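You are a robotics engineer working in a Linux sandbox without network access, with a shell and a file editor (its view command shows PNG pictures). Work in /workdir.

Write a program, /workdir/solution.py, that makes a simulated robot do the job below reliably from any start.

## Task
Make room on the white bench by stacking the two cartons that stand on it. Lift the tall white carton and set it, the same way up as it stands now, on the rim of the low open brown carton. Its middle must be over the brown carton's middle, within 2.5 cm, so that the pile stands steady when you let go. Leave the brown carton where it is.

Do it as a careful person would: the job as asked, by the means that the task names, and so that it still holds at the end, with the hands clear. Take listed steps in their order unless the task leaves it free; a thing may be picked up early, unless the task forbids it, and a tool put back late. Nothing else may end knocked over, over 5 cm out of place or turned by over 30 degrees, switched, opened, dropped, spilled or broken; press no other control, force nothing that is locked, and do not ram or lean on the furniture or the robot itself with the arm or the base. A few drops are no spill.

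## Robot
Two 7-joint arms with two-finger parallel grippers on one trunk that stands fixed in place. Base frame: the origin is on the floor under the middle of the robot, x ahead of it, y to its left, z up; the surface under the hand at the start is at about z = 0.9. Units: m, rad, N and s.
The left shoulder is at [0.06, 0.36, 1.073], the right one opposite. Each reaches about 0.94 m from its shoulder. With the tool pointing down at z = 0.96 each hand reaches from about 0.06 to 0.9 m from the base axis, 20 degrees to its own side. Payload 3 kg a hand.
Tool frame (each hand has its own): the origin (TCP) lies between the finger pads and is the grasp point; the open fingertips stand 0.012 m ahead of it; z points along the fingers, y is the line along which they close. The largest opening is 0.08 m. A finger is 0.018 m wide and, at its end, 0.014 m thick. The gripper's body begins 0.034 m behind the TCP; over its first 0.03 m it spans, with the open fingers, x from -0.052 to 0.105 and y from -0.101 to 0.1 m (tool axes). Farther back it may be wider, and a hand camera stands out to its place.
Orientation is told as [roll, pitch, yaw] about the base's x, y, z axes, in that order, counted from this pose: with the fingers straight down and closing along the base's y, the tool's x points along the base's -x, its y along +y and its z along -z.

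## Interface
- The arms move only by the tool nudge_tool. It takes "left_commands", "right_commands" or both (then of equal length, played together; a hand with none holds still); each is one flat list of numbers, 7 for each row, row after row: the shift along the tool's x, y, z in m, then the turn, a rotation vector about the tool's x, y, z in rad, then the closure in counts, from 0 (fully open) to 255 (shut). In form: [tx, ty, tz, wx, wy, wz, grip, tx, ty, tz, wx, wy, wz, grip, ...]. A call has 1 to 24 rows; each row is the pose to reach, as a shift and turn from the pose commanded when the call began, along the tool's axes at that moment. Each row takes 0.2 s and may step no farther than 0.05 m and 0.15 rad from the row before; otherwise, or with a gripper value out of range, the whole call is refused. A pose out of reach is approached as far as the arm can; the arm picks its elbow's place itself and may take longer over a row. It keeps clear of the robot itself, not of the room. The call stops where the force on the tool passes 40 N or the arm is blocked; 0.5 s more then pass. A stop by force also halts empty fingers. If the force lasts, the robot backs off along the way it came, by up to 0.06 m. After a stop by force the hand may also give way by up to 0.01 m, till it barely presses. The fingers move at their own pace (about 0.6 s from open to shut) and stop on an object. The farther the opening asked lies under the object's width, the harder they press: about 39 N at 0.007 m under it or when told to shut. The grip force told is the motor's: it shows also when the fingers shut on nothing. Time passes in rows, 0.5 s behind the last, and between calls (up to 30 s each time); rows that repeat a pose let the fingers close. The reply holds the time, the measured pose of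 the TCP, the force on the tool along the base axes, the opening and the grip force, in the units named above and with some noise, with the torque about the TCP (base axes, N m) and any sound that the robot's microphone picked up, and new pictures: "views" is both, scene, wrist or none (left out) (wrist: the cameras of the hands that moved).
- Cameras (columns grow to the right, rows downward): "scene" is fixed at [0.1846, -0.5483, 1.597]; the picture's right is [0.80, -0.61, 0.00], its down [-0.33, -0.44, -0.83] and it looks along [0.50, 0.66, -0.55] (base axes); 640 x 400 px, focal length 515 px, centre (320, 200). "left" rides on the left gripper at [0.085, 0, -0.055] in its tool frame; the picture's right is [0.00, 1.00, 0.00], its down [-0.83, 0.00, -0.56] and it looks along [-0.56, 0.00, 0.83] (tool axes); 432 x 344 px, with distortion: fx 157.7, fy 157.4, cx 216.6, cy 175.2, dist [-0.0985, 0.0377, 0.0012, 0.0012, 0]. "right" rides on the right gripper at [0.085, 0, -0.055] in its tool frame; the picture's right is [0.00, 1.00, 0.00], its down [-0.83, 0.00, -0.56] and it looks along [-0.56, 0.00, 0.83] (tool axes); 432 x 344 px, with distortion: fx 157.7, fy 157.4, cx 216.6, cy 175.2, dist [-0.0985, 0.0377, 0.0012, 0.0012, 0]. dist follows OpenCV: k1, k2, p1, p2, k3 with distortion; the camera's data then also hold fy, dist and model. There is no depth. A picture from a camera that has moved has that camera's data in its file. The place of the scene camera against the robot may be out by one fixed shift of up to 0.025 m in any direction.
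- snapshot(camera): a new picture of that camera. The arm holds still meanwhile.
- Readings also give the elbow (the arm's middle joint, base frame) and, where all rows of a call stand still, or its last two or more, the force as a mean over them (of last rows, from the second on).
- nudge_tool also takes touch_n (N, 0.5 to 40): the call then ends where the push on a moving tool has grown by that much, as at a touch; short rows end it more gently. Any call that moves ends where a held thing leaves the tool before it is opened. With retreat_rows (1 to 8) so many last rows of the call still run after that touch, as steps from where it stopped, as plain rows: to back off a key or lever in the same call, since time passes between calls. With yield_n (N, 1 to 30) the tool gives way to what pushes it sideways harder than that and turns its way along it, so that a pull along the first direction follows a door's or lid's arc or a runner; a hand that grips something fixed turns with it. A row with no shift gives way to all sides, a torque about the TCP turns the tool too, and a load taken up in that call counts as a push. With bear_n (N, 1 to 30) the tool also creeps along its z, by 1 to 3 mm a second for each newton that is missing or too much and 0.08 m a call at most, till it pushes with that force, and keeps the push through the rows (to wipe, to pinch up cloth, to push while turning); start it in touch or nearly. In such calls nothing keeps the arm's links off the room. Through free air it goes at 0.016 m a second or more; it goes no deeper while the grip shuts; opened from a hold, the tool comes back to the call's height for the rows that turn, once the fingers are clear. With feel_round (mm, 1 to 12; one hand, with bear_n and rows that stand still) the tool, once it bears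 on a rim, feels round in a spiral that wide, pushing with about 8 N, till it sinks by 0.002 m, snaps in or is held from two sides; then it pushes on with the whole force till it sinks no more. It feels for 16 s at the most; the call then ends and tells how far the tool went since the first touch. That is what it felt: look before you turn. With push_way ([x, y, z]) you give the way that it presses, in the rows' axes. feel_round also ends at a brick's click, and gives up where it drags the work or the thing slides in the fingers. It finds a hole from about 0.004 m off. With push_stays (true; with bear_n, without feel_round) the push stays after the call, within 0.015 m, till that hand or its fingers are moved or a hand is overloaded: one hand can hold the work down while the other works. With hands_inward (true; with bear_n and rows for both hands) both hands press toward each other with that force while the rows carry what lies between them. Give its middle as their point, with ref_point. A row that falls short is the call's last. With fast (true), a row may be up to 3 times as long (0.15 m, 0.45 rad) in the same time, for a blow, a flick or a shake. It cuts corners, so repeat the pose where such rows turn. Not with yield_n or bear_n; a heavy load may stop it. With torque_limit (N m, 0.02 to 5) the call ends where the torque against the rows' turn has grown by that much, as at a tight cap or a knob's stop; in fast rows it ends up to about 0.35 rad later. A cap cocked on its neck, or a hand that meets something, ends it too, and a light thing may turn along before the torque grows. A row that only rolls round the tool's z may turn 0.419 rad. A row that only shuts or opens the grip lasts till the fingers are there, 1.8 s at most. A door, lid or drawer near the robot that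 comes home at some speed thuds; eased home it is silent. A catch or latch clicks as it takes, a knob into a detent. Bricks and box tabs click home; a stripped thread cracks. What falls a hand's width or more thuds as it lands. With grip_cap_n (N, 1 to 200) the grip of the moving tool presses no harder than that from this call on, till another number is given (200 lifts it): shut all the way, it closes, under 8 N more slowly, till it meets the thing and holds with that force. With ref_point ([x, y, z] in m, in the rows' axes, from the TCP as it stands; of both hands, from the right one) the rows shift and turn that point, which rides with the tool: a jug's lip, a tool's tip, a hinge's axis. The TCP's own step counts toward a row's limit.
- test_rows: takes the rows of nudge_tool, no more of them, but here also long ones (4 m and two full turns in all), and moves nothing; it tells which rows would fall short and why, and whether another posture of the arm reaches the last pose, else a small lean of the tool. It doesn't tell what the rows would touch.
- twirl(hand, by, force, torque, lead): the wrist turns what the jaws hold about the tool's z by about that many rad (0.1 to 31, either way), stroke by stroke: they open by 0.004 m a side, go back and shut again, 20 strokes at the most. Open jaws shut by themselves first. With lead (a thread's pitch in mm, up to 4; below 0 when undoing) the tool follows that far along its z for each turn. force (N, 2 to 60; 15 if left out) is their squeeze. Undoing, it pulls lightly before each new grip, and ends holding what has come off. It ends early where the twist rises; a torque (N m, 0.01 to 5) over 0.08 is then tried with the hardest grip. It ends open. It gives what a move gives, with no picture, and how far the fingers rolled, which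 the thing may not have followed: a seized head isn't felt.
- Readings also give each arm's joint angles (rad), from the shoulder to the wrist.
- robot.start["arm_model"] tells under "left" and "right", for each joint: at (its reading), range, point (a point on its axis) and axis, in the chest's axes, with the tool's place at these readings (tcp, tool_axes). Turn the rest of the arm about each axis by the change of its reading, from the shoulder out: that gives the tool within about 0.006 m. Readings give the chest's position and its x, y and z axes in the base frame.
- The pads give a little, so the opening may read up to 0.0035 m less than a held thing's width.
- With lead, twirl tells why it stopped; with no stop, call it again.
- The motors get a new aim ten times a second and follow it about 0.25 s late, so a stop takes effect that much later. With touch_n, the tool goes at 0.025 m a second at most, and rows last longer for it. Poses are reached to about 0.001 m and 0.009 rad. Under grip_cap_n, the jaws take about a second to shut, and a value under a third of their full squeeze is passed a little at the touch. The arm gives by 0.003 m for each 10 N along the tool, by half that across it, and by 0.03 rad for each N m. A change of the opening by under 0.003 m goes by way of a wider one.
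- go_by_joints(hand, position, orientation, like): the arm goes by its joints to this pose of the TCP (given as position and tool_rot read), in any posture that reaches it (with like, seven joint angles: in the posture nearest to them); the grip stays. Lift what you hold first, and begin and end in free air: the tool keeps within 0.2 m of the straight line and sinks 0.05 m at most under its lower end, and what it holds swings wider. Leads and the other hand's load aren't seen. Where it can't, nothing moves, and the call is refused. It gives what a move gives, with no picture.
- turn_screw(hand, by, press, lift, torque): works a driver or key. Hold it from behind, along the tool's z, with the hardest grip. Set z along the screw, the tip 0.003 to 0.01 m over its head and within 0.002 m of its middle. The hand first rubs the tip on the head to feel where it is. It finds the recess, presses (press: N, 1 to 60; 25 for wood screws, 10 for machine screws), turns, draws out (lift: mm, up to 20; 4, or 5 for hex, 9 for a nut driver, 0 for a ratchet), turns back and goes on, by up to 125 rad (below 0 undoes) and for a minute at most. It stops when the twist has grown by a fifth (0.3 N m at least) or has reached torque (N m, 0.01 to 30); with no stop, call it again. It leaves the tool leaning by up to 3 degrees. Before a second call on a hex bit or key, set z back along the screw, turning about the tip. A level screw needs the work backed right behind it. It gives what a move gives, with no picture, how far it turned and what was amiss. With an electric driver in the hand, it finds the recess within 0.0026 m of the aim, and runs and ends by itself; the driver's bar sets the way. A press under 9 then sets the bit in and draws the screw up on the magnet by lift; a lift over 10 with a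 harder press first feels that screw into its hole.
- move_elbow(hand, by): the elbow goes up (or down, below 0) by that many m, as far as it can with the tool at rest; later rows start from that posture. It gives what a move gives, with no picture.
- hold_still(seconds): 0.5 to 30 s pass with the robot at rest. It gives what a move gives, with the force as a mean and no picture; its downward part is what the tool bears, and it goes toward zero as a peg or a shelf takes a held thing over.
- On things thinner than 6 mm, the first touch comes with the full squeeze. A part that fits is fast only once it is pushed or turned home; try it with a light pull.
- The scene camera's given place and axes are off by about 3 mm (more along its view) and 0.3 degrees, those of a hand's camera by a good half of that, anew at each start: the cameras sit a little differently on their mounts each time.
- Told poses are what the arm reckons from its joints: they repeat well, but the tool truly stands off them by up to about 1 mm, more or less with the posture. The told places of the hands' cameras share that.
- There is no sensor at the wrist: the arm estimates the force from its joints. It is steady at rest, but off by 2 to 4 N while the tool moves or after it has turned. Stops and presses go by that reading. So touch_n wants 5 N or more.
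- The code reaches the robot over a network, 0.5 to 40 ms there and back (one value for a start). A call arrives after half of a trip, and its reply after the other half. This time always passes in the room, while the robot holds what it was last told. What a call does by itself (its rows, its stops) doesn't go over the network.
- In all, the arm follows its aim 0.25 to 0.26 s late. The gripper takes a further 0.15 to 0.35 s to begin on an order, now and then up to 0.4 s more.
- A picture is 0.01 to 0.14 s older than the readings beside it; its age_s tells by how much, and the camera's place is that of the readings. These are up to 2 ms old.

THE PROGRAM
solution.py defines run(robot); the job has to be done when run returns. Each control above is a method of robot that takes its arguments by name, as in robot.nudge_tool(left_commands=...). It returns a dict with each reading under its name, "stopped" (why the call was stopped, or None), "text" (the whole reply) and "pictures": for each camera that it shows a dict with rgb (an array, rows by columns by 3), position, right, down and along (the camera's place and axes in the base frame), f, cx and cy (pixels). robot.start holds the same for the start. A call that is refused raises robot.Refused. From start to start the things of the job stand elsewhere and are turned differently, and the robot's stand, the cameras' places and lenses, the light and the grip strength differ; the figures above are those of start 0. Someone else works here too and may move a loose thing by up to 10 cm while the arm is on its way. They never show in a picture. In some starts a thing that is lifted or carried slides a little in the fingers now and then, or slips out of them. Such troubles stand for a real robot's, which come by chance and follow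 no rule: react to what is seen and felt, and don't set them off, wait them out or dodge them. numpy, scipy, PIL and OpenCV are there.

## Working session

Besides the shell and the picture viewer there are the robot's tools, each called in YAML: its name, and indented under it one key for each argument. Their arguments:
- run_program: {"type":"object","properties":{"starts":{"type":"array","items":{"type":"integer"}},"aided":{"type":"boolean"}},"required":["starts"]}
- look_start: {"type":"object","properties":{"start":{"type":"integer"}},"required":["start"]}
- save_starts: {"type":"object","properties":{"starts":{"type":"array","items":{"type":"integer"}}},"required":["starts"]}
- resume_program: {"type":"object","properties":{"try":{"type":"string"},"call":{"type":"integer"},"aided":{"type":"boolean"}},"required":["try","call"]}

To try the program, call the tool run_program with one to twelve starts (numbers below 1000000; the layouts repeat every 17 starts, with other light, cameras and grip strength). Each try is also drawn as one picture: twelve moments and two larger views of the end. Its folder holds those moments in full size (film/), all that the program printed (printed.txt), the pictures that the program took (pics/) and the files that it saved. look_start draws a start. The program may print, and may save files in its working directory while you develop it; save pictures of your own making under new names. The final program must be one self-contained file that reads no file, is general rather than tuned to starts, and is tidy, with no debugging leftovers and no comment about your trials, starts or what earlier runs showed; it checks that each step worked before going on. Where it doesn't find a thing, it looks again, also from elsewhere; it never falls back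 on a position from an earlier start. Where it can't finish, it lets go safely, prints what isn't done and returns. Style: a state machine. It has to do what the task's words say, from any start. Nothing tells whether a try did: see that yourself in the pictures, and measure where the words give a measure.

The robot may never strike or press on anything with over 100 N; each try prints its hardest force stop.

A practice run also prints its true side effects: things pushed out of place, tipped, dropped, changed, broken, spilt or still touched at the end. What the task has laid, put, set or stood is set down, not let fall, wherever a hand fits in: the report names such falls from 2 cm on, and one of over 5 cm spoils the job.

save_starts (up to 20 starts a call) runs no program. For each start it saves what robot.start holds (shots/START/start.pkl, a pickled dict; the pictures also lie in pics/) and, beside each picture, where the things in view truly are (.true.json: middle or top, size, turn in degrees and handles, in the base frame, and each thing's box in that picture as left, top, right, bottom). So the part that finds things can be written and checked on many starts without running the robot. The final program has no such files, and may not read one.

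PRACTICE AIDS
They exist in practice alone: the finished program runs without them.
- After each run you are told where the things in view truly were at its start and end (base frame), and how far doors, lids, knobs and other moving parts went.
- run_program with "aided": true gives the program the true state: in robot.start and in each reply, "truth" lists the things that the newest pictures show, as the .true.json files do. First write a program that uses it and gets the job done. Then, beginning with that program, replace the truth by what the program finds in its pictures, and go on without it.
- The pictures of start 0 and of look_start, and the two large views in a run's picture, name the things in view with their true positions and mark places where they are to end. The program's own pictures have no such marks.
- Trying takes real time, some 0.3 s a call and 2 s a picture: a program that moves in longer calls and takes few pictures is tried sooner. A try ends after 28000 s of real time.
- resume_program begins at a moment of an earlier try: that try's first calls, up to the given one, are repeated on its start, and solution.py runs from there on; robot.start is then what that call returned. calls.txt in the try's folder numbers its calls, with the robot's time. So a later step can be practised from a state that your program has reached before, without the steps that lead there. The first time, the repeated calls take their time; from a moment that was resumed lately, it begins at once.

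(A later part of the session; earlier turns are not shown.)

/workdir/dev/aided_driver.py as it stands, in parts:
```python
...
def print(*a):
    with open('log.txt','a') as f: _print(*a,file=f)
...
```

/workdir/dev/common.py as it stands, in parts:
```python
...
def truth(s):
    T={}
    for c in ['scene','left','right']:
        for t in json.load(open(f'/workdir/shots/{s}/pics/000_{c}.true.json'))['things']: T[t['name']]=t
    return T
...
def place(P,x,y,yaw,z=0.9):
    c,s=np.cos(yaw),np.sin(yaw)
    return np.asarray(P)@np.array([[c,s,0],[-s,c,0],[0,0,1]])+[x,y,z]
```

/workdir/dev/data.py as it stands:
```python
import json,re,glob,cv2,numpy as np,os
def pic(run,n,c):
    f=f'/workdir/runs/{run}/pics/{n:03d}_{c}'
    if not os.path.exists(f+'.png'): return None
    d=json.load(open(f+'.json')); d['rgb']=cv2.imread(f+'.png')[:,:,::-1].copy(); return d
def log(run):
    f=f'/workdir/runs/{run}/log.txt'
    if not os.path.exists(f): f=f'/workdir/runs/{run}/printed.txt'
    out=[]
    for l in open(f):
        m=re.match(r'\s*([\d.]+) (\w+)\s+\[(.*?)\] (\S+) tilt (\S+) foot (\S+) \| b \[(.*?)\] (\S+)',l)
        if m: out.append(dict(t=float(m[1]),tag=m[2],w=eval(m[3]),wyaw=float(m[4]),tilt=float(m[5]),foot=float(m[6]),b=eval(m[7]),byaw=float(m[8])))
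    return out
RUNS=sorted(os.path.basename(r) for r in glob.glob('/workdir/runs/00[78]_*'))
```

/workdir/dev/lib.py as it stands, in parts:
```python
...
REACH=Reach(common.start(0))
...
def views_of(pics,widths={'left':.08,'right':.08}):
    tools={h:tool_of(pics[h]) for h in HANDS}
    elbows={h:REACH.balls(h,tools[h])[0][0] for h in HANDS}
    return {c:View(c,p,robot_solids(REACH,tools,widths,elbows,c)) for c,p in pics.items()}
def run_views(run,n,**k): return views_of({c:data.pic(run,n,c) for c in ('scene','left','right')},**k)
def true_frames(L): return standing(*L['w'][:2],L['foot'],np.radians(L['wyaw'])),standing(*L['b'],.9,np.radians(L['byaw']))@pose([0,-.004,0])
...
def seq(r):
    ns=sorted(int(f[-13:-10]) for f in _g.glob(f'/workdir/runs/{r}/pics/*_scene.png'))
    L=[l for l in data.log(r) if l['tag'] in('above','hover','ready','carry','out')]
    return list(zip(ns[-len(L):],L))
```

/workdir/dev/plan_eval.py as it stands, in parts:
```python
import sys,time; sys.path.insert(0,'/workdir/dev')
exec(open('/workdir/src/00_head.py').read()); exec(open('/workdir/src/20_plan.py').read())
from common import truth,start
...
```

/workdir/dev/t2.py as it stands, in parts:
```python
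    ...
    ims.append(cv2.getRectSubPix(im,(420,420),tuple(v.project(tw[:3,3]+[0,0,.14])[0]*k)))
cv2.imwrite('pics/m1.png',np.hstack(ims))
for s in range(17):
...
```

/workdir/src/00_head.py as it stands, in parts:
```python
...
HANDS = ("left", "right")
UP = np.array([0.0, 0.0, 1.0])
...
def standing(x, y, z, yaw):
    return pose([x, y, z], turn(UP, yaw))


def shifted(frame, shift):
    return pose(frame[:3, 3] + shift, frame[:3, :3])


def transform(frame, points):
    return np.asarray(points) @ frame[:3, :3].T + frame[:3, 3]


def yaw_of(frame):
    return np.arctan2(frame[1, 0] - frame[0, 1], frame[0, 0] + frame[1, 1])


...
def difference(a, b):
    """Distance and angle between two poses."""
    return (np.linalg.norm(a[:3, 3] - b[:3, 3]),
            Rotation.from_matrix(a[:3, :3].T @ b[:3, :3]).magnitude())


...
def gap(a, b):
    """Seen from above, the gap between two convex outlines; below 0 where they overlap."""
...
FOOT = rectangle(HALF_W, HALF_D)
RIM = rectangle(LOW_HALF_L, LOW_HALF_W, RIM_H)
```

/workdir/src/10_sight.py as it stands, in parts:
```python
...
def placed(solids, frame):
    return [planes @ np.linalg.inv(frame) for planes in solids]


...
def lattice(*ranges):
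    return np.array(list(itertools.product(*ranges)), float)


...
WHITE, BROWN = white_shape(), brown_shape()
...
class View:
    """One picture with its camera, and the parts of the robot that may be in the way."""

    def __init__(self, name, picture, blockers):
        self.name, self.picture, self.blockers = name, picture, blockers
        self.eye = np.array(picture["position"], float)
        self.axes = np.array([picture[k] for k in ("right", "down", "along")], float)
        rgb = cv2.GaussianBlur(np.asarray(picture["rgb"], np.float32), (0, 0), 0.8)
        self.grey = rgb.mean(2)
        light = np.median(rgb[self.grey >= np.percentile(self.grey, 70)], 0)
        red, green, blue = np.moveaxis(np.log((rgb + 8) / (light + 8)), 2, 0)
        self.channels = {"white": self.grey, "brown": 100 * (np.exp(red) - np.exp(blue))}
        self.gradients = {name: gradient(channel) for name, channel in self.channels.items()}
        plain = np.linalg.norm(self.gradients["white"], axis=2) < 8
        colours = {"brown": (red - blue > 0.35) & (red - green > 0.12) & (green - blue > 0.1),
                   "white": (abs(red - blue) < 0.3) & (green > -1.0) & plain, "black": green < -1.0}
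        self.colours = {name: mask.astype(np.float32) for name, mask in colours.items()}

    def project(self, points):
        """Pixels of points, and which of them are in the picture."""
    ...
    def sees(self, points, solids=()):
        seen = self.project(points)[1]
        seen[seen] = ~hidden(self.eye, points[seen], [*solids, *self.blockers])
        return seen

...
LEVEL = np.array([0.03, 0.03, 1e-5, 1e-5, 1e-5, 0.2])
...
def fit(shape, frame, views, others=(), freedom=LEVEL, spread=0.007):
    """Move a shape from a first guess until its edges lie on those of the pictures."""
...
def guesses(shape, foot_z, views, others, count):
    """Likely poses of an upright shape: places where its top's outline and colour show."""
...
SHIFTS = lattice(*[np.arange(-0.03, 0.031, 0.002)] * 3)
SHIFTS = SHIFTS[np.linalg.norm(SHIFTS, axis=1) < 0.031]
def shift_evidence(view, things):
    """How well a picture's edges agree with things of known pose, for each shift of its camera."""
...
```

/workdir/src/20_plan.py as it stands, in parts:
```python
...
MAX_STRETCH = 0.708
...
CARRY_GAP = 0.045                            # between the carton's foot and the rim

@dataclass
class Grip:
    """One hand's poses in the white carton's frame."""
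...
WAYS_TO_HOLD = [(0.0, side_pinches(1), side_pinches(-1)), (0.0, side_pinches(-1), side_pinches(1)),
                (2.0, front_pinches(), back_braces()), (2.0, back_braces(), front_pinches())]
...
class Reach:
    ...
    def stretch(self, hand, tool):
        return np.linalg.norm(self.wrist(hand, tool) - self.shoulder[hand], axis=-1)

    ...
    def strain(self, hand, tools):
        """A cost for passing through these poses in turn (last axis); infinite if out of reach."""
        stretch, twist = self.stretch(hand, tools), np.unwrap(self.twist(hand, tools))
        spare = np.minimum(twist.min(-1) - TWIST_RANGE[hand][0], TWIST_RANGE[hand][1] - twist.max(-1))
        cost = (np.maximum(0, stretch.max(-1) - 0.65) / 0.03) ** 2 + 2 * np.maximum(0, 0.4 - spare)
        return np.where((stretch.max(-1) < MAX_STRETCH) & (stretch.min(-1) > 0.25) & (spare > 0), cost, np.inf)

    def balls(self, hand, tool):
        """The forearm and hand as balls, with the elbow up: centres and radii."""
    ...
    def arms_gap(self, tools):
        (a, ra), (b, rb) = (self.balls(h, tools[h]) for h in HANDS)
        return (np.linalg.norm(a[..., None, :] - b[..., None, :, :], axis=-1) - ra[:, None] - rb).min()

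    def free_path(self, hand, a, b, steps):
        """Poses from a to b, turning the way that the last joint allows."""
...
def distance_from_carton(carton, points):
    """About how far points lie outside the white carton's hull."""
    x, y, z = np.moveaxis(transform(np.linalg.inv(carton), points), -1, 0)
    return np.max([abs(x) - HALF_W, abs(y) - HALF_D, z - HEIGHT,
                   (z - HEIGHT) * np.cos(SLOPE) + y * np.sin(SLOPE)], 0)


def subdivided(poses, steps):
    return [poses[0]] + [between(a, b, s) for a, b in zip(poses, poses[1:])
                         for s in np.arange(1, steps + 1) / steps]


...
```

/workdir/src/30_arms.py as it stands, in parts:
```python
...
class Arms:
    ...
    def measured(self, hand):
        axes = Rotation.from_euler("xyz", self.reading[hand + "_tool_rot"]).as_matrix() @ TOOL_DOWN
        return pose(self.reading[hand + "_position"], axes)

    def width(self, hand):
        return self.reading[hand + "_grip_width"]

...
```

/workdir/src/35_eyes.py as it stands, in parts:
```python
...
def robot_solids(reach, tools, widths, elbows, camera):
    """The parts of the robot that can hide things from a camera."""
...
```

```bash
cd /workdir; python3 - <<'E'
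s=open('src/10_sight.py').read()
s=s.replace('''        self.colours = {name''','''        tint = (red - (green + blue) / 2) + 1j * np.sqrt(0.75) * (green - blue)
        self.hues = {hue: cv2.dilate(((abs(tint) > 0.35) & (abs(np.angle(tint * np.exp(-1j * hue))) < 0.7)
                                      & (self.grey > 0.12 * light.mean())).astype(np.float32), np.ones((3, 3)))
                     for hue in np.radians([120, 180, 240])}
        self.colours = {name''')
s+='''

ROOM = lattice(np.arange(0.35, 1.2, 0.012), np.arange(-0.6, 0.65, 0.012), np.arange(1.0, 1.3, 0.012))


def find_posts(views, cartons):
    """Tall things near by, as upright posts (x, y, top): places that are vivid in all pictures."""
    pixels, inside = zip(*(view.project(ROOM.reshape(-1, 500, 3) if False else ROOM) for view in views))
    tops = {}
    for hue in views[0].hues:
        shown = [np.zeros(len(ROOM), bool) for _ in views]
        for view, mask, at, ok in zip(views, shown, pixels, inside):
            mask[ok] = view.hues[hue][tuple(np.rint(at[ok]).astype(int).T[::-1])] > 0
        likely = np.sum(shown, 0) >= 2
        points = ROOM[likely]
        denied = np.sum([view.sees(points, cartons) & ~mask[likely] for view, mask in zip(views, shown)], 0)
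        for x, y, z in points[denied == 0]:
            tops[x, y] = max(z, tops.get((x, y), 0))
    return np.array([(*place, z) for place, z in tops.items()]).reshape(-1, 3)
'''
s=s.replace('ROOM.reshape(-1, 500, 3) if False else ROOM','ROOM')
open('src/10_sight.py','w').write(s)
E
cat > dev/t7.py <<'E'
from lib import *
tiles=[]
for r in data.RUNS:
    V=run_views(r,1);tw,tb=true_frames(data.log(r)[1]); V['scene'].eye+=[0,0,-.013]
    t0=time.time();P=find_posts(list(V.values()),placed(WHITE.solids,tw)); dt=time.time()-t0
    T=common.truth(int(r.split('start')[1])%17); sd=T.get('cordless screwdriver')
    im=np.full((300,400,3),255,np.uint8); f=lambda p:(int(200-p[1]*300),int(290-(p[0]-.3)*300))
    for p in P: cv2.circle(im,f(p),2,(int(255-(p[2]-1)*800),0,int((p[2]-1)*800)),-1)
    for fr,o in((tw,FOOT),(tb,RIM)): cv2.polylines(im,[np.array([f(p) for p in transform(fr,o)])],True,(0,0,0))
    d=9
    if sd:
        cv2.circle(im,f(sd['centre']),8,(0,160,0)); D=np.linalg.norm(P[:,:2]-sd['centre'][:2],axis=1); near=P[D<.04]
        print(r,len(P),'near screwdriver',len(near),near[:,2].max().round(3) if len(near) else None,'brown-sd %.2f'%np.linalg.norm(tb[:2,3]-sd['centre'][:2]),'%.2fs'%dt)
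    cv2.putText(im,r,(2,295),0,.4,0); im[0]=im[:,0]=0; tiles.append(im)
tiles+=[tiles[0]*0]*2
cv2.imwrite('pics/m1.png',np.vstack([np.hstack(tiles[i:i+4]) for i in range(0,16,4)]))
E
python3 dev/t7.py
```

```text
007_start0 1058 near screwdriver 22 1.144 brown-sd 0.32 0.18s
007_start2 971 near screwdriver 18 1.156 brown-sd 0.29 0.17s
007_start4 937 near screwdriver 22 1.168 brown-sd 0.37 0.15s
007_start5 1050 near screwdriver 16 1.156 brown-sd 0.27 0.18s
008_start10 1055 near screwdriver 17 1.168 brown-sd 0.30 0.13s
008_start15 1126 near screwdriver 17 1.144 brown-sd 0.28 0.17s
008_start29 878 near screwdriver 13 1.156 brown-sd 0.32 0.14s
008_start3 864 near screwdriver 12 1.156 brown-sd 0.33 0.19s
008_start33 1099 near screwdriver 14 1.18 brown-sd 0.33 0.17s
008_start6 826 near screwdriver 20 1.168 brown-sd 0.36 0.18s
```

View /workdir/pics/m1.png

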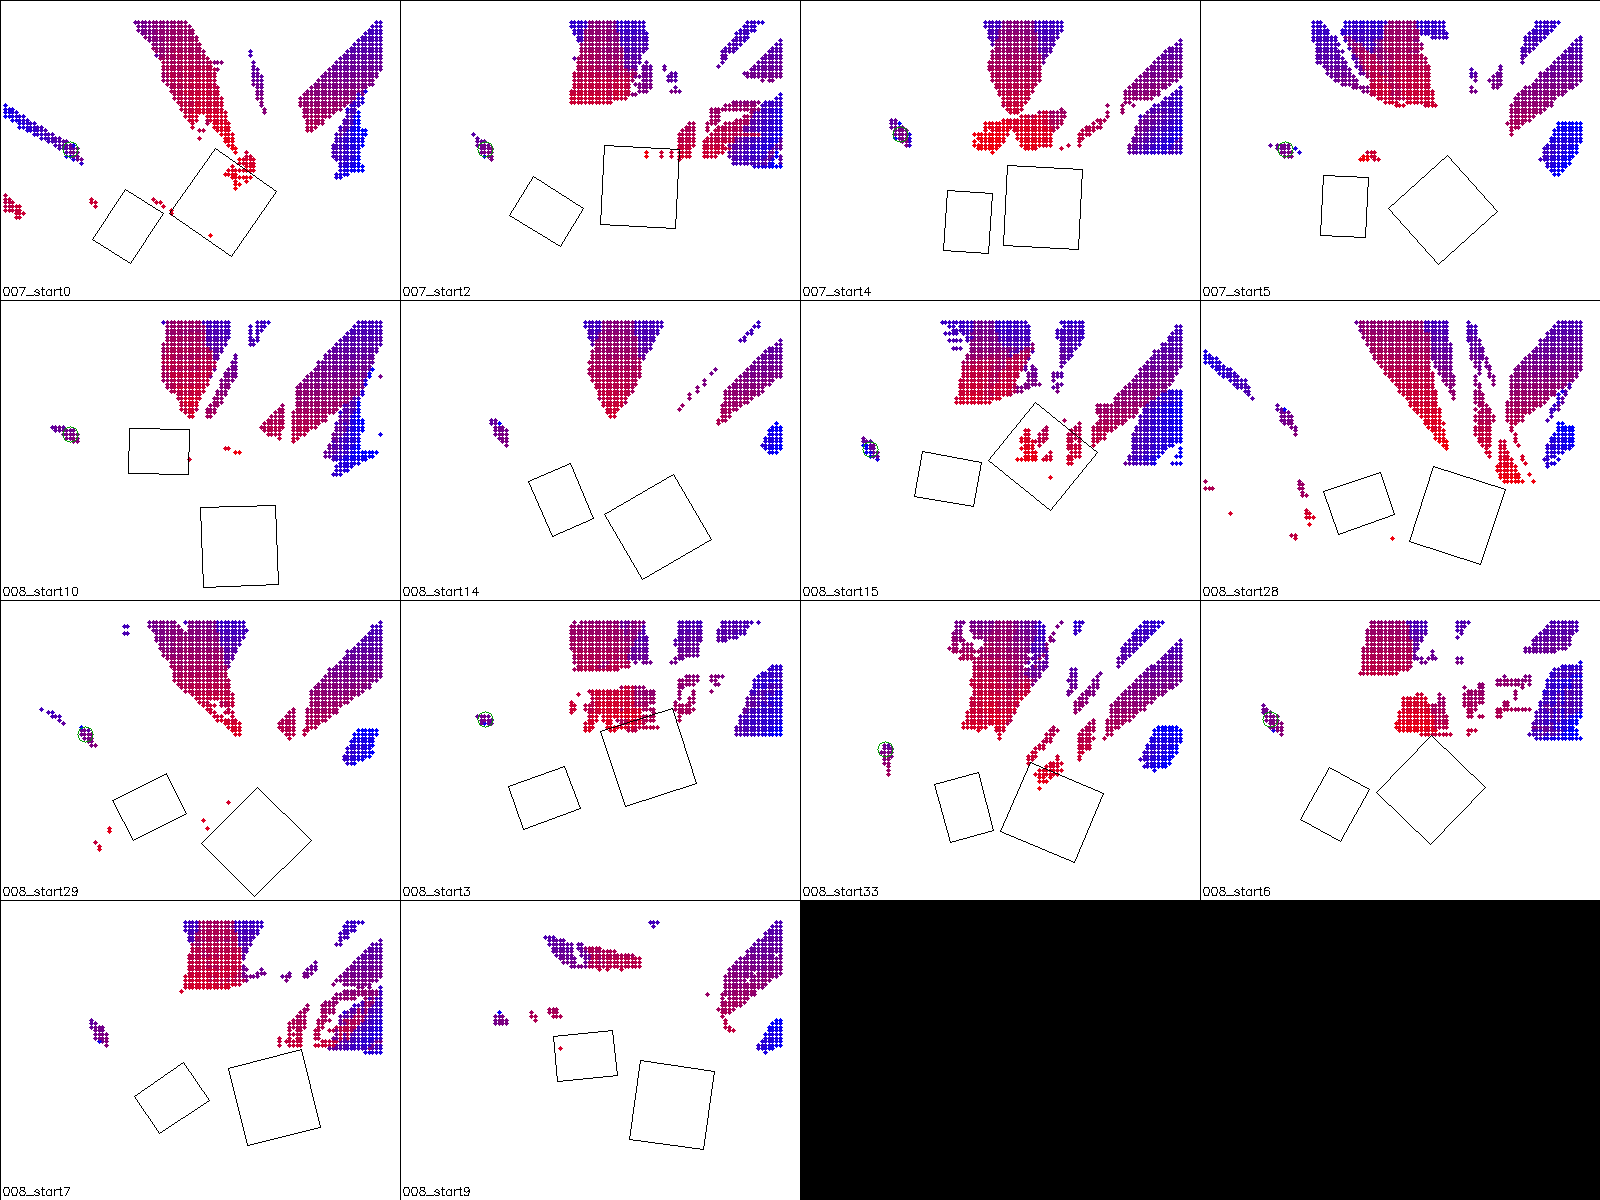

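```bash
cd /workdir; python3 - <<'E'
s=open('src/10_sight.py').read()
s=s.replace('likely = np.sum(shown, 0) >= 2','likely = np.sum(shown, 0) >= 3')
s=s.replace('''        denied = np.sum([view.sees(points, cartons) & ~mask[likely] for view, mask in zip(views, shown)], 0)
        for x, y, z in points[denied == 0]:
''','''        seen, shown = np.array([view.sees(points, cartons) for view in views]), np.array(shown)[:, likely]
        for x, y, z in points[~(seen & ~shown).any(0) & ((seen & shown).sum(0) >= 3)]:
''')
open('src/10_sight.py','w').write(s)
s=open('dev/t7.py').read()
s=s.replace("list(V.values()),","list(V.values())+[run_views(r,0)[h] for h in HANDS],")
open('dev/t7.py','w').write(s)
E
python3 dev/t7.py
```

```text
007_start0 164 near screwdriver 18 1.168 brown-sd 0.32 0.35s
007_start2 316 near screwdriver 17 1.156 brown-sd 0.29 0.33s
007_start4 140 near screwdriver 18 1.168 brown-sd 0.37 0.30s
007_start5 161 near screwdriver 14 1.156 brown-sd 0.27 0.34s
008_start10 92 near screwdriver 16 1.168 brown-sd 0.30 0.37s
008_start15 168 near screwdriver 16 1.048 brown-sd 0.28 0.39s
008_start29 70 near screwdriver 13 1.156 brown-sd 0.32 0.32s
008_start3 65 near screwdriver 12 1.156 brown-sd 0.33 0.32s
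008_start33 294 near screwdriver 12 1.168 brown-sd 0.33 0.38s
008_start6 336 near screwdriver 16 1.156 brown-sd 0.36 0.35s
```

View /workdir/pics/m1.png

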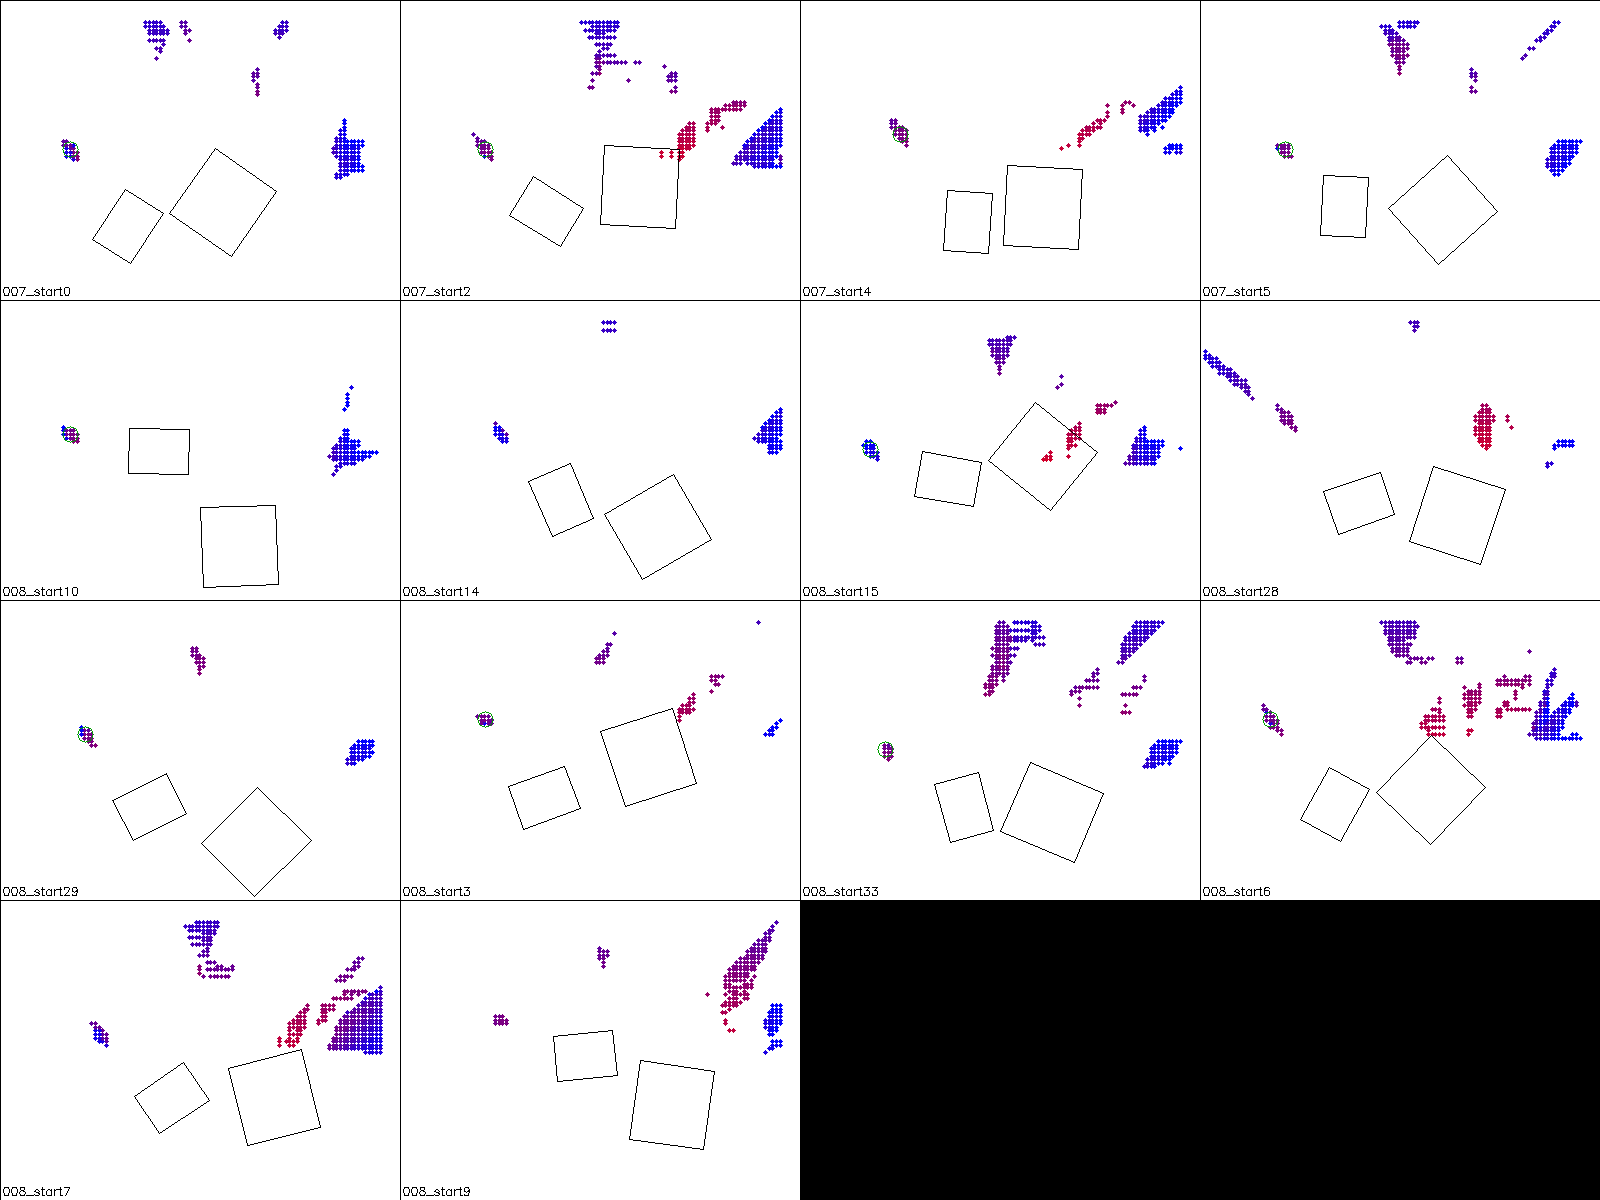

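```bash
cd /workdir; python3 - <<'E'
s=open('src/10_sight.py').read()
a=s.index('        tint = '); b=s.index('        self.colours = {name')
s=s[:a]+s[b:]
s=s.replace('''& plain, "black": green < -1.0}''','''& plain, "black": green < -1.0,
                   "green": (green - red > 0.2) & (green - blue > -0.2) & (green > -1.8)}''')
a=s.index('ROOM = ')
s=s[:a]+'''ROOM = lattice(np.arange(0.35, 1.2, 0.01), np.arange(-0.5, 0.6, 0.01), np.arange(1.0, 1.22, 0.01))


def find_posts(views, solids):
    """The tall things on the bench show by their green tops.  Returns upright posts: x, y, top."""
    shown = np.zeros((len(views), len(ROOM)), bool)
    for view, mask in zip(views, shown):
        pixels, inside = view.project(ROOM)
        green = cv2.dilate(view.colours["green"], np.ones((3, 3)))
        mask[inside] = green[tuple(np.rint(pixels[inside]).astype(int).T[::-1])]
    likely = shown.sum(0) >= 2
    seen = np.array([view.sees(ROOM[likely], solids) for view in views])
    tops = {(x, y): z for x, y, z in ROOM[likely][~(seen & ~shown[:, likely]).any(0)]}
    return np.array([(*place, z) for place, z in tops.items()]).reshape(-1, 3)
'''
open('src/10_sight.py','w').write(s)
s=open('dev/t7.py').read()
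s=s.replace("list(V.values())+[run_views(r,0)[h] for h in HANDS],","[V[h] for h in HANDS]+[run_views(r,0)[h] for h in HANDS],")
open('dev/t7.py','w').write(s)
E
python3 dev/t7.py
```

```text
007_start0 151 near screwdriver 32 1.19 brown-sd 0.32 0.31s
007_start2 294 near screwdriver 32 1.17 brown-sd 0.29 0.30s
007_start4 108 near screwdriver 31 1.17 brown-sd 0.37 0.26s
007_start5 230 near screwdriver 35 1.17 brown-sd 0.27 0.27s
008_start10 248 near screwdriver 35 1.17 brown-sd 0.30 0.27s
008_start15 162 near screwdriver 31 1.15 brown-sd 0.28 0.32s
008_start29 116 near screwdriver 31 1.16 brown-sd 0.32 0.37s
008_start3 231 near screwdriver 33 1.17 brown-sd 0.33 0.33s
008_start33 190 near screwdriver 32 1.18 brown-sd 0.33 0.40s
008_start6 229 near screwdriver 31 1.17 brown-sd 0.36 0.33s
```

View /workdir/pics/m1.png

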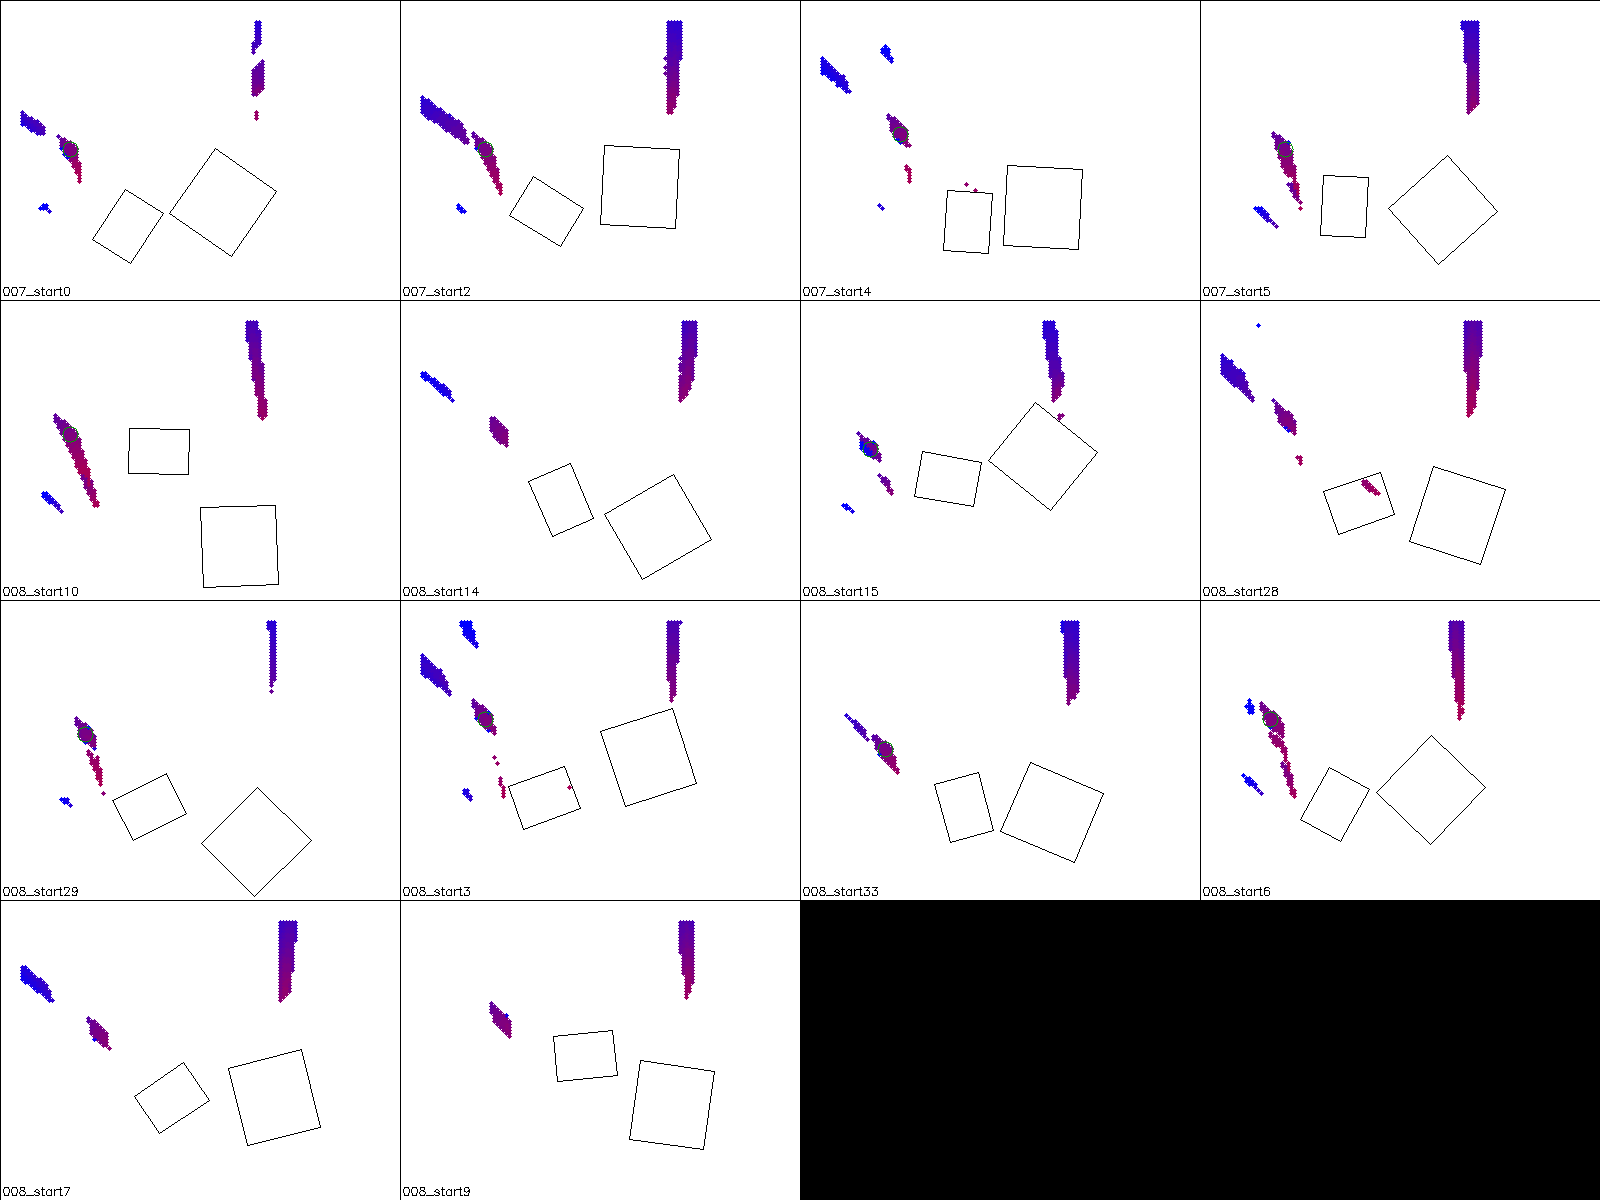

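```bash
cd /workdir; python3 - <<'E'
s=open('src/10_sight.py').read()
a=s.index('def find_posts')
s=s[:a]+'''def find_posts(views):
    """The tall things on the bench show by their green tops.  Returns upright posts: x, y, top."""
    points = ROOM
    for view in views:
        pixels, inside = view.project(points)
        green = cv2.dilate(view.colours["green"], np.ones((3, 3)))
        points = points[inside][green[tuple(np.rint(pixels[inside]).astype(int).T[::-1])] > 0]
    tops = {(x, y): z for x, y, z in points}
    return np.array([(*place, z) for place, z in tops.items()]).reshape(-1, 3)
'''
open('src/10_sight.py','w').write(s)
s=open('dev/t7.py').read()
s=s.replace("+[run_views(r,0)[h] for h in HANDS],placed(WHITE.solids,tw))",")").replace("np.vstack([np.hstack(tiles[i:i+4]) for i in range(0,16,4)])","cv2.resize(np.vstack([np.hstack(tiles[i:i+4]) for i in range(0,16,4)]),None,fx=.6,fy=.6,interpolation=cv2.INTER_AREA)")
open('dev/t7.py','w').write(s)
E
python3 dev/t7.py
```

```text
007_start0 38 near screwdriver 33 1.15 brown-sd 0.32 0.03s
007_start2 39 near screwdriver 32 1.16 brown-sd 0.29 0.02s
007_start4 43 near screwdriver 33 1.17 brown-sd 0.37 0.02s
007_start5 44 near screwdriver 33 1.16 brown-sd 0.27 0.02s
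008_start10 46 near screwdriver 34 1.16 brown-sd 0.30 0.02s
008_start15 37 near screwdriver 31 1.15 brown-sd 0.28 0.02s
008_start29 40 near screwdriver 32 1.17 brown-sd 0.32 0.02s
008_start3 45 near screwdriver 33 1.17 brown-sd 0.33 0.02s
008_start33 40 near screwdriver 31 1.16 brown-sd 0.33 0.02s
008_start6 70 near screwdriver 32 1.17 brown-sd 0.36 0.02s
```

View /workdir/pics/m1.png

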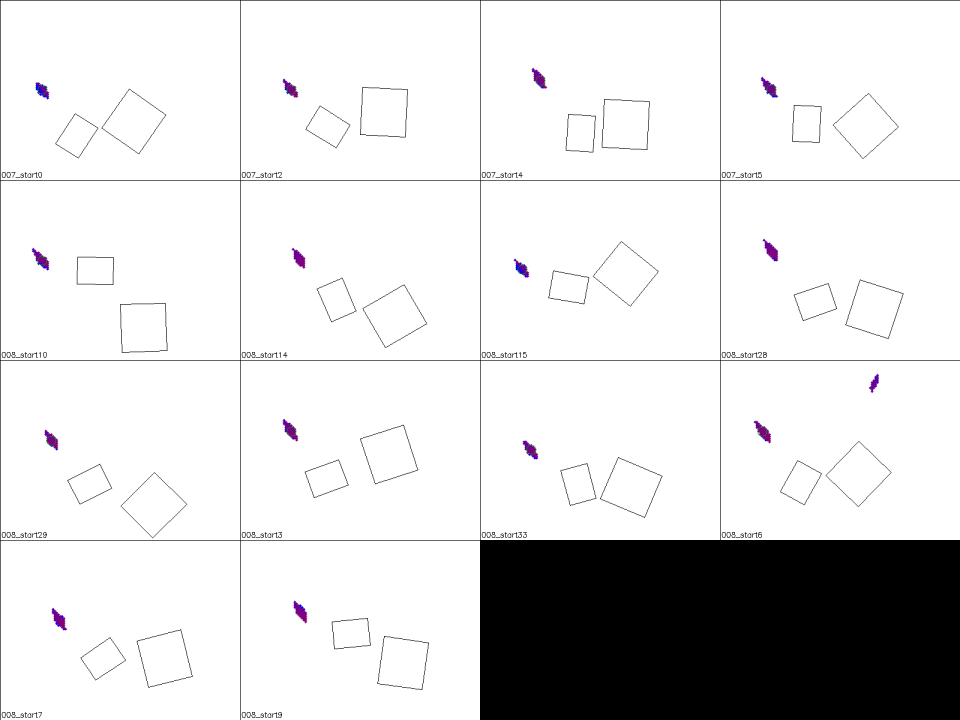

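```bash
cd /workdir; python3 - <<'E'
s=open('src/20_plan.py').read()
a=s.index('@dataclass\nclass Route'); 
s=s[:a]+'''def distance_from_posts(posts, centres, radii):
    """The least room between the balls (last two axes) and the posts."""
    if not len(posts):
        return np.full(centres.shape[:-3], np.inf)
    apart = centres[..., None, :] - posts
    apart[..., 2] = np.maximum(apart[..., 2], 0)
    return (np.linalg.norm(apart, axis=-1).min(-1) - radii).min((-1, -2))


def crowding(room, least, ample):
    """A cost for having little room; infinite if there is too little."""
    return np.where(room > least, (2 * np.maximum(0, ample - room) / (ample - least)) ** 2, np.inf)


def lowest(carton):
    return transform(carton, FOOT)[:, 2].min()


@dataclass
class Route:
    """How the carton travels: it is drawn toward the robot while low, and turns while high."""
    turn: float
    draw: float
    cost: float

    def poses(self, white, goal):
        """Where it stands, just off its support, at the top of the lift, over the goal, and there."""
        x, y, z = white[:3, 3]
        yaw, high = yaw_of(white), goal[2] + CARRY_GAP
        return [white, shifted(white, [0, 0, 0.02]), standing(x - self.draw, y, max(high, z + 0.02), yaw),
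                standing(goal[0], goal[1], high, yaw + self.turn), standing(*goal, yaw + self.turn)]


ROUTES = [Route(np.radians(t), d, abs(t) / 45 + 12 * d) for t in range(-75, 76, 15) for d in (0, 0.05, 0.1)]


@dataclass
class Plan:
    grips: dict
    route: Route

    def tools(self, carton, which="hold"):
        return {h: carton @ getattr(g, which) for h, g in self.grips.items()}


def ranked_plans(reach, white, brown, posts):
    """Grips and routes that the arms should manage, the most comfortable first."""
    rim, routes, paths = transform(brown, RIM), [], []
    for route in ROUTES:
        poses = route.poses(white, rim.mean(0))
        gaps = [gap(transform(p, FOOT), rim) for p in subdivided(poses[:3], 3)]
        if route.draw == 0 or min(gaps) > max(0, min(0.03, gaps[0] - 0.001)):
            routes.append(route)
            paths.append(subdivided(poses, 2))
    paths = np.array(paths)
    route_costs = [route.cost + crowding(min(distance_from_carton(p, posts).min(initial=1) for p in path), -0.02, 0.03)
                   for route, path in zip(routes, paths)]
    found = []
    for base_cost, *choices in WAYS_TO_HOLD:
        tools, costs = {}, {}
        for hand, grips in zip(HANDS, choices):
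            tools[hand] = np.array([np.concatenate([paths[:, :1] @ g.hover, paths @ g.hold, paths[:, -1:] @ g.hover], 1)
                                    for g in grips])
            costs[hand] = np.array([g.cost + reach.strain(hand, t)
                                    + crowding(distance_from_posts(posts, *reach.balls(hand, t)), 0.0, 0.04)
                                    for g, t in zip(grips, tools[hand])])
        for k, route in enumerate(routes):
            for pair in itertools.product(*(np.argsort(costs[h][:, k])[:4] for h in HANDS)):
                cost = base_cost + route_costs[k] + sum(costs[h][i, k] for h, i in zip(HANDS, pair))
                if np.isfinite(cost):
                    cost += crowding(reach.arms_gap({h: tools[h][i, k] for h, i in zip(HANDS, pair)}), 0.02, 0.09)
                    found.append((cost, Plan({h: grips[i] for h, grips, i in zip(HANDS, choices, pair)}, route)))
    return [plan for cost, plan in sorted(found, key=lambda item: item[0]) if np.isfinite(cost)]


def gate(reach, hand, outside, white, grip):
    """A pose above the grip's hover, which a hand reaches from outside without brushing the carton."""
    hover, top = white @ grip.hover, transform(white, WHITE.points)[:, 2].max()
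    for rise in (0.1, 0.07, 0.04, 0.0):
        above = shifted(hover, max(0.0, top + rise - hover[2, 3]) * UP)
        centres, radii = reach.balls(hand, np.array(reach.free_path(hand, outside, above, 12)))
        if reach.stretch(hand, above) < MAX_STRETCH and (distance_from_carton(white, centres) - radii).min() > -0.005:
            return above
    return None
'''
open('src/20_plan.py','w').write(s)
E
cat >> dev/lib.py <<'E'
def desc(p):
    def g(x):
        for w,(c,a,b) in enumerate(WAYS_TO_HOLD):
            if any(x is y for y in a): return 'way%d L%d'%(w,[x is y for y in a].index(True))
            if any(x is y for y in b): return 'R%d'%[x is y for y in b].index(True)
    return '%s %s turn %d draw %.2f'%(g(p.grips['left']),g(p.grips['right']),round(np.degrees(p.route.turn)),p.route.draw)
E
cat > dev/t8.py <<'E'
from lib import *
for r in data.RUNS:
    V=run_views(r,1);tw,tb=true_frames(data.log(r)[1]); P=find_posts([V[h] for h in HANDS])
    out=r
    for posts in (P[:0],P):
        t0=time.time();pl=ranked_plans(REACH,tw,tb,posts);dt=time.time()-t0
        if not pl: out+=' | none';continue
        p=pl[0]; path=np.array(subdivided(p.route.poses(tw,tb[:3,3]+UP*.08),2))
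        d=[distance_from_posts(P,*REACH.balls(h,np.concatenate([path@g.hold,path[-1:]@g.hover]))) for h,g in p.grips.items()]
        out+=' | %4d %s room %.3f'%(len(pl),desc(p),min(d))
    print(out,'%.1fs'%dt)
E
python3 dev/t8.py
```

```text
007_start0 |  444 way0 L0 R1 turn 0 draw 0.00 room 0.249 |  444 way0 L0 R1 turn 0 draw 0.00 room 0.249 0.9s
007_start2 |  249 way2 L0 R0 turn 0 draw 0.00 room 0.118 |  249 way2 L0 R0 turn 0 draw 0.00 room 0.118 0.7s
007_start4 |  315 way2 L0 R0 turn 0 draw 0.00 room 0.202 |  315 way2 L0 R0 turn 0 draw 0.00 room 0.202 0.8s
007_start5 |  327 way0 L1 R1 turn 0 draw 0.00 room 0.221 |  315 way0 L1 R1 turn 0 draw 0.00 room 0.221 0.8s
008_start10 |    3 way3 L2 R1 turn -15 draw 0.00 room 0.008 |    3 way3 L2 R1 turn -15 draw 0.00 room 0.008 0.7s
008_start14 |   84 way1 L4 R0 turn -60 draw 0.00 room 0.064 |   84 way1 L4 R0 turn -60 draw 0.00 room 0.064 0.6s
008_start15 |   28 way0 L6 R1 turn 30 draw 0.05 room 0.058 |   28 way0 L6 R1 turn 30 draw 0.05 room 0.058 0.6s
008_start28 |  297 way3 L0 R0 turn 0 draw 0.00 room 0.102 |  297 way3 L0 R0 turn 0 draw 0.00 room 0.102 0.9s
008_start29 |  389 way0 L0 R1 turn 0 draw 0.00 room 0.257 |  377 way0 L0 R1 turn 0 draw 0.00 room 0.257 0.8s
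008_start3 |   55 way2 L3 R4 turn 0 draw 0.05 room 0.156 |   55 way2 L3 R4 turn 0 draw 0.05 room 0.156 0.7s
008_start33 |  348 way0 L1 R1 turn 0 draw 0.00 room 0.091 |  348 way0 L1 R1 turn 0 draw 0.00 room 0.091 0.8s
008_start6 |  108 way2 L3 R0 turn 30 draw 0.05 room 0.117 |  108 way2 L3 R0 turn 30 draw 0.05 room 0.117 0.9s
008_start7 |  243 way2 L0 R0 turn 0 draw 0.05 room 0.159 |  243 way2 L0 R0 turn 0 draw 0.05 room 0.159 0.6s
008_start9 |   26 way3 L2 R1 turn 0 draw 0.00 room 0.002 |   26 way3 L0 R1 turn 15 draw 0.00 room 0.046 0.5s
```

```bash
cd /workdir; cat >> src/35_eyes.py <<'E'


class Eyes:
    """Takes the pictures, and learns how far the scene camera stands from its given place."""

    def __init__(self, robot, arms):
        self.robot, self.arms = robot, arms
        self.evidence = np.zeros(len(SHIFTS))
        self.views = {}

    def look(self):
        arms = self.arms
        state = ({h: arms.measured(h) for h in HANDS}, {h: arms.width(h) for h in HANDS},
                 {h: np.array(arms.reading[h + "_elbow"]) for h in HANDS})
        self.views = {camera: View(self.robot.snapshot(camera=camera)["pictures"][camera],
                                   robot_solids(arms.reach, *state, camera)) for camera in (*HANDS, "scene")}
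        self.scene_place = self.views["scene"].eye.copy()

    def trusted(self):
        """The last views; that of the scene camera only once its place is known."""
        if self.evidence.max() < 50:
            return [self.views[h] for h in HANDS]
        self.views["scene"].eye = self.scene_place + SHIFTS[self.evidence.argmax()]
        return list(self.views.values())

    def calibrate(self, white, brown):
        if self.evidence.max() < 80:
            self.views["scene"].eye = self.scene_place
            self.evidence += shift_evidence(self.views["scene"], [(WHITE, white), (BROWN, brown)])

    def follow(self, shape, expected, others, freedom=LEVEL, spread=0.007):
        return fit(shape, expected, self.trusted(), others, freedom, spread)

    def search(self, shape, heights, others):
        """The best sighting of an upright shape anywhere, with its foot at one of these heights."""
        frames = [frame for z in heights for frame in guesses(shape, z, self.trusted(), others, 5)]
        return max((self.follow(shape, frame, others) for frame in frames), key=lambda seen: seen.merit)
E
python3 - <<'E'
s=open('/workdir/src/10_sight.py').read()
s=s.replace('''    def __init__(self, name, picture, blockers):
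        self.name, self.picture, self.blockers = name, picture, blockers
''','''    def __init__(self, picture, blockers):
        self.picture, self.blockers = picture, blockers
''')
open('/workdir/src/10_sight.py','w').write(s)
s=open('/workdir/dev/lib.py').read()
s=s.replace('View(c,p,','View(p,')
open('/workdir/dev/lib.py','w').write(s)
E
cat > dev/t9.py <<'E'
from lib import *
rng=np.random.default_rng(0)
for r in data.RUNS:
    V=run_views(r,1);tw,tb=true_frames(data.log(r)[1])
    sh=SHIFTS[shift_evidence(V['scene'],[(WHITE,tw),(BROWN,tb)]).argmax()]
    out=r.ljust(12)
    for n,L in seq(r)[:2]:
        V=run_views(r,n); V['scene'].eye+=sh; vs=[V[h] for h in HANDS]+([V['scene']] if r!='008_start33' else [])
        t=fit(WHITE,tw,vs); worst=None
        for k in range(16):
            a=rng.choice([0,1,2,3])*np.pi/2+rng.normal()*.2; d=rng.uniform(.015,.1)
            s=fit(WHITE,tw@standing(d*np.cos(a),d*np.sin(a),0,rng.normal()*.05),vs)
            if difference(s.frame,tw)[0]>.008 and (worst is None or s.merit>worst.merit): worst=s
        g=max((fit(WHITE,f,vs) for f in guesses(WHITE,.9,vs,[],5)),key=lambda s:s.merit)
        b=max((fit(BROWN,f,vs,placed(WHITE.solids,tw)) for f in guesses(BROWN,.9,vs,placed(WHITE.solids,tw),5)),key=lambda s:s.merit)
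        out+=' | e%.2f m%.1f wrong e%.2f m%.1f d%2d glob d%2d B d%2d m%.1f'%(t.edges,t.merit,worst.edges,worst.merit,1000*difference(worst.frame,tw)[0],1000*difference(g.frame,tw)[0],1000*difference(b.frame,tb)[0],b.merit)
    print(out)
E
python3 dev/t9.py
```

```text
007_start0   | e0.67 m5.6 wrong e0.30 m0.7 d44 glob d 1 B d 3 m3.1 | e0.70 m5.2 wrong e0.35 m1.2 d17 glob d 1 B d40 m1.3
007_start2   | e0.65 m7.1 wrong e0.40 m2.4 d43 glob d 1 B d 4 m2.5 | e0.70 m6.5 wrong e0.45 m2.9 d 9 glob d 2 B d 5 m3.3
007_start4   | e0.73 m8.8 wrong e0.41 m2.5 d36 glob d 0 B d 2 m3.8 | e0.68 m6.6 wrong e0.43 m2.7 d34 glob d 0 B d 2 m4.4
007_start5   | e0.74 m5.3 wrong e0.42 m2.2 d26 glob d 1 B d 3 m2.6 | e0.76 m6.6 wrong e0.42 m2.1 d26 glob d 2 B d 2 m2.4
008_start10  | e0.65 m6.2 wrong e0.38 m1.7 d35 glob d 2 B d 6 m3.3 | e0.63 m5.0 wrong e0.50 m3.4 d71 glob d479 B d 6 m3.2
008_start14  | e0.64 m6.6 wrong e0.42 m2.4 d43 glob d 1 B d 2 m3.7 | e0.63 m5.8 wrong e0.43 m2.3 d39 glob d 1 B d 1 m3.8
008_start15  | e0.72 m7.7 wrong e0.38 m2.1 d27 glob d 1 B d 5 m3.9 | e0.69 m6.2 wrong e0.46 m1.8 d31 glob d 1 B d 5 m4.1
008_start28  | e0.74 m8.7 wrong e0.43 m2.9 d27 glob d 0 B d366 m-0.0 | e0.76 m6.0 wrong e0.51 m2.7 d46 glob d124 B d 6 m1.8
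008_start29  | e0.73 m7.4 wrong e0.36 m1.7 d25 glob d 0 B d 1 m2.1 | e0.72 m5.7 wrong e0.53 m3.4 d14 glob d 1 B d76 m0.1
008_start3   | e0.66 m6.7 wrong e0.44 m2.9 d33 glob d 1 B d 1 m4.2 | e0.65 m5.8 wrong e0.38 m1.9 d43 glob d517 B d 1 m3.7
008_start33  | e0.78 m6.7 wrong e0.44 m1.8 d44 glob d 5 B d34 m3.2 | e0.74 m5.2 wrong e0.73 m5.2 d16 glob d15 B d33 m3.1
008_start6   | e0.64 m6.0 wrong e0.37 m1.9 d27 glob d 1 B d 1 m2.9 | e0.64 m4.7 wrong e0.42 m2.3 d 8 glob d431 B d 2 m2.8
008_start7   | e0.65 m7.3 wrong e0.37 m1.9 d46 glob d 0 B d 5 m4.3 | e0.68 m6.8 wrong e0.40 m2.5 d30 glob d 1 B d 2 m3.1
008_start9   | e0.73 m8.4 wrong e0.41 m2.6 d51 glob d 0 B d 3 m2.3 | e0.73 m7.2 wrong e0.45 m2.9 d53 glob d 0 B d 3 m2.3
```

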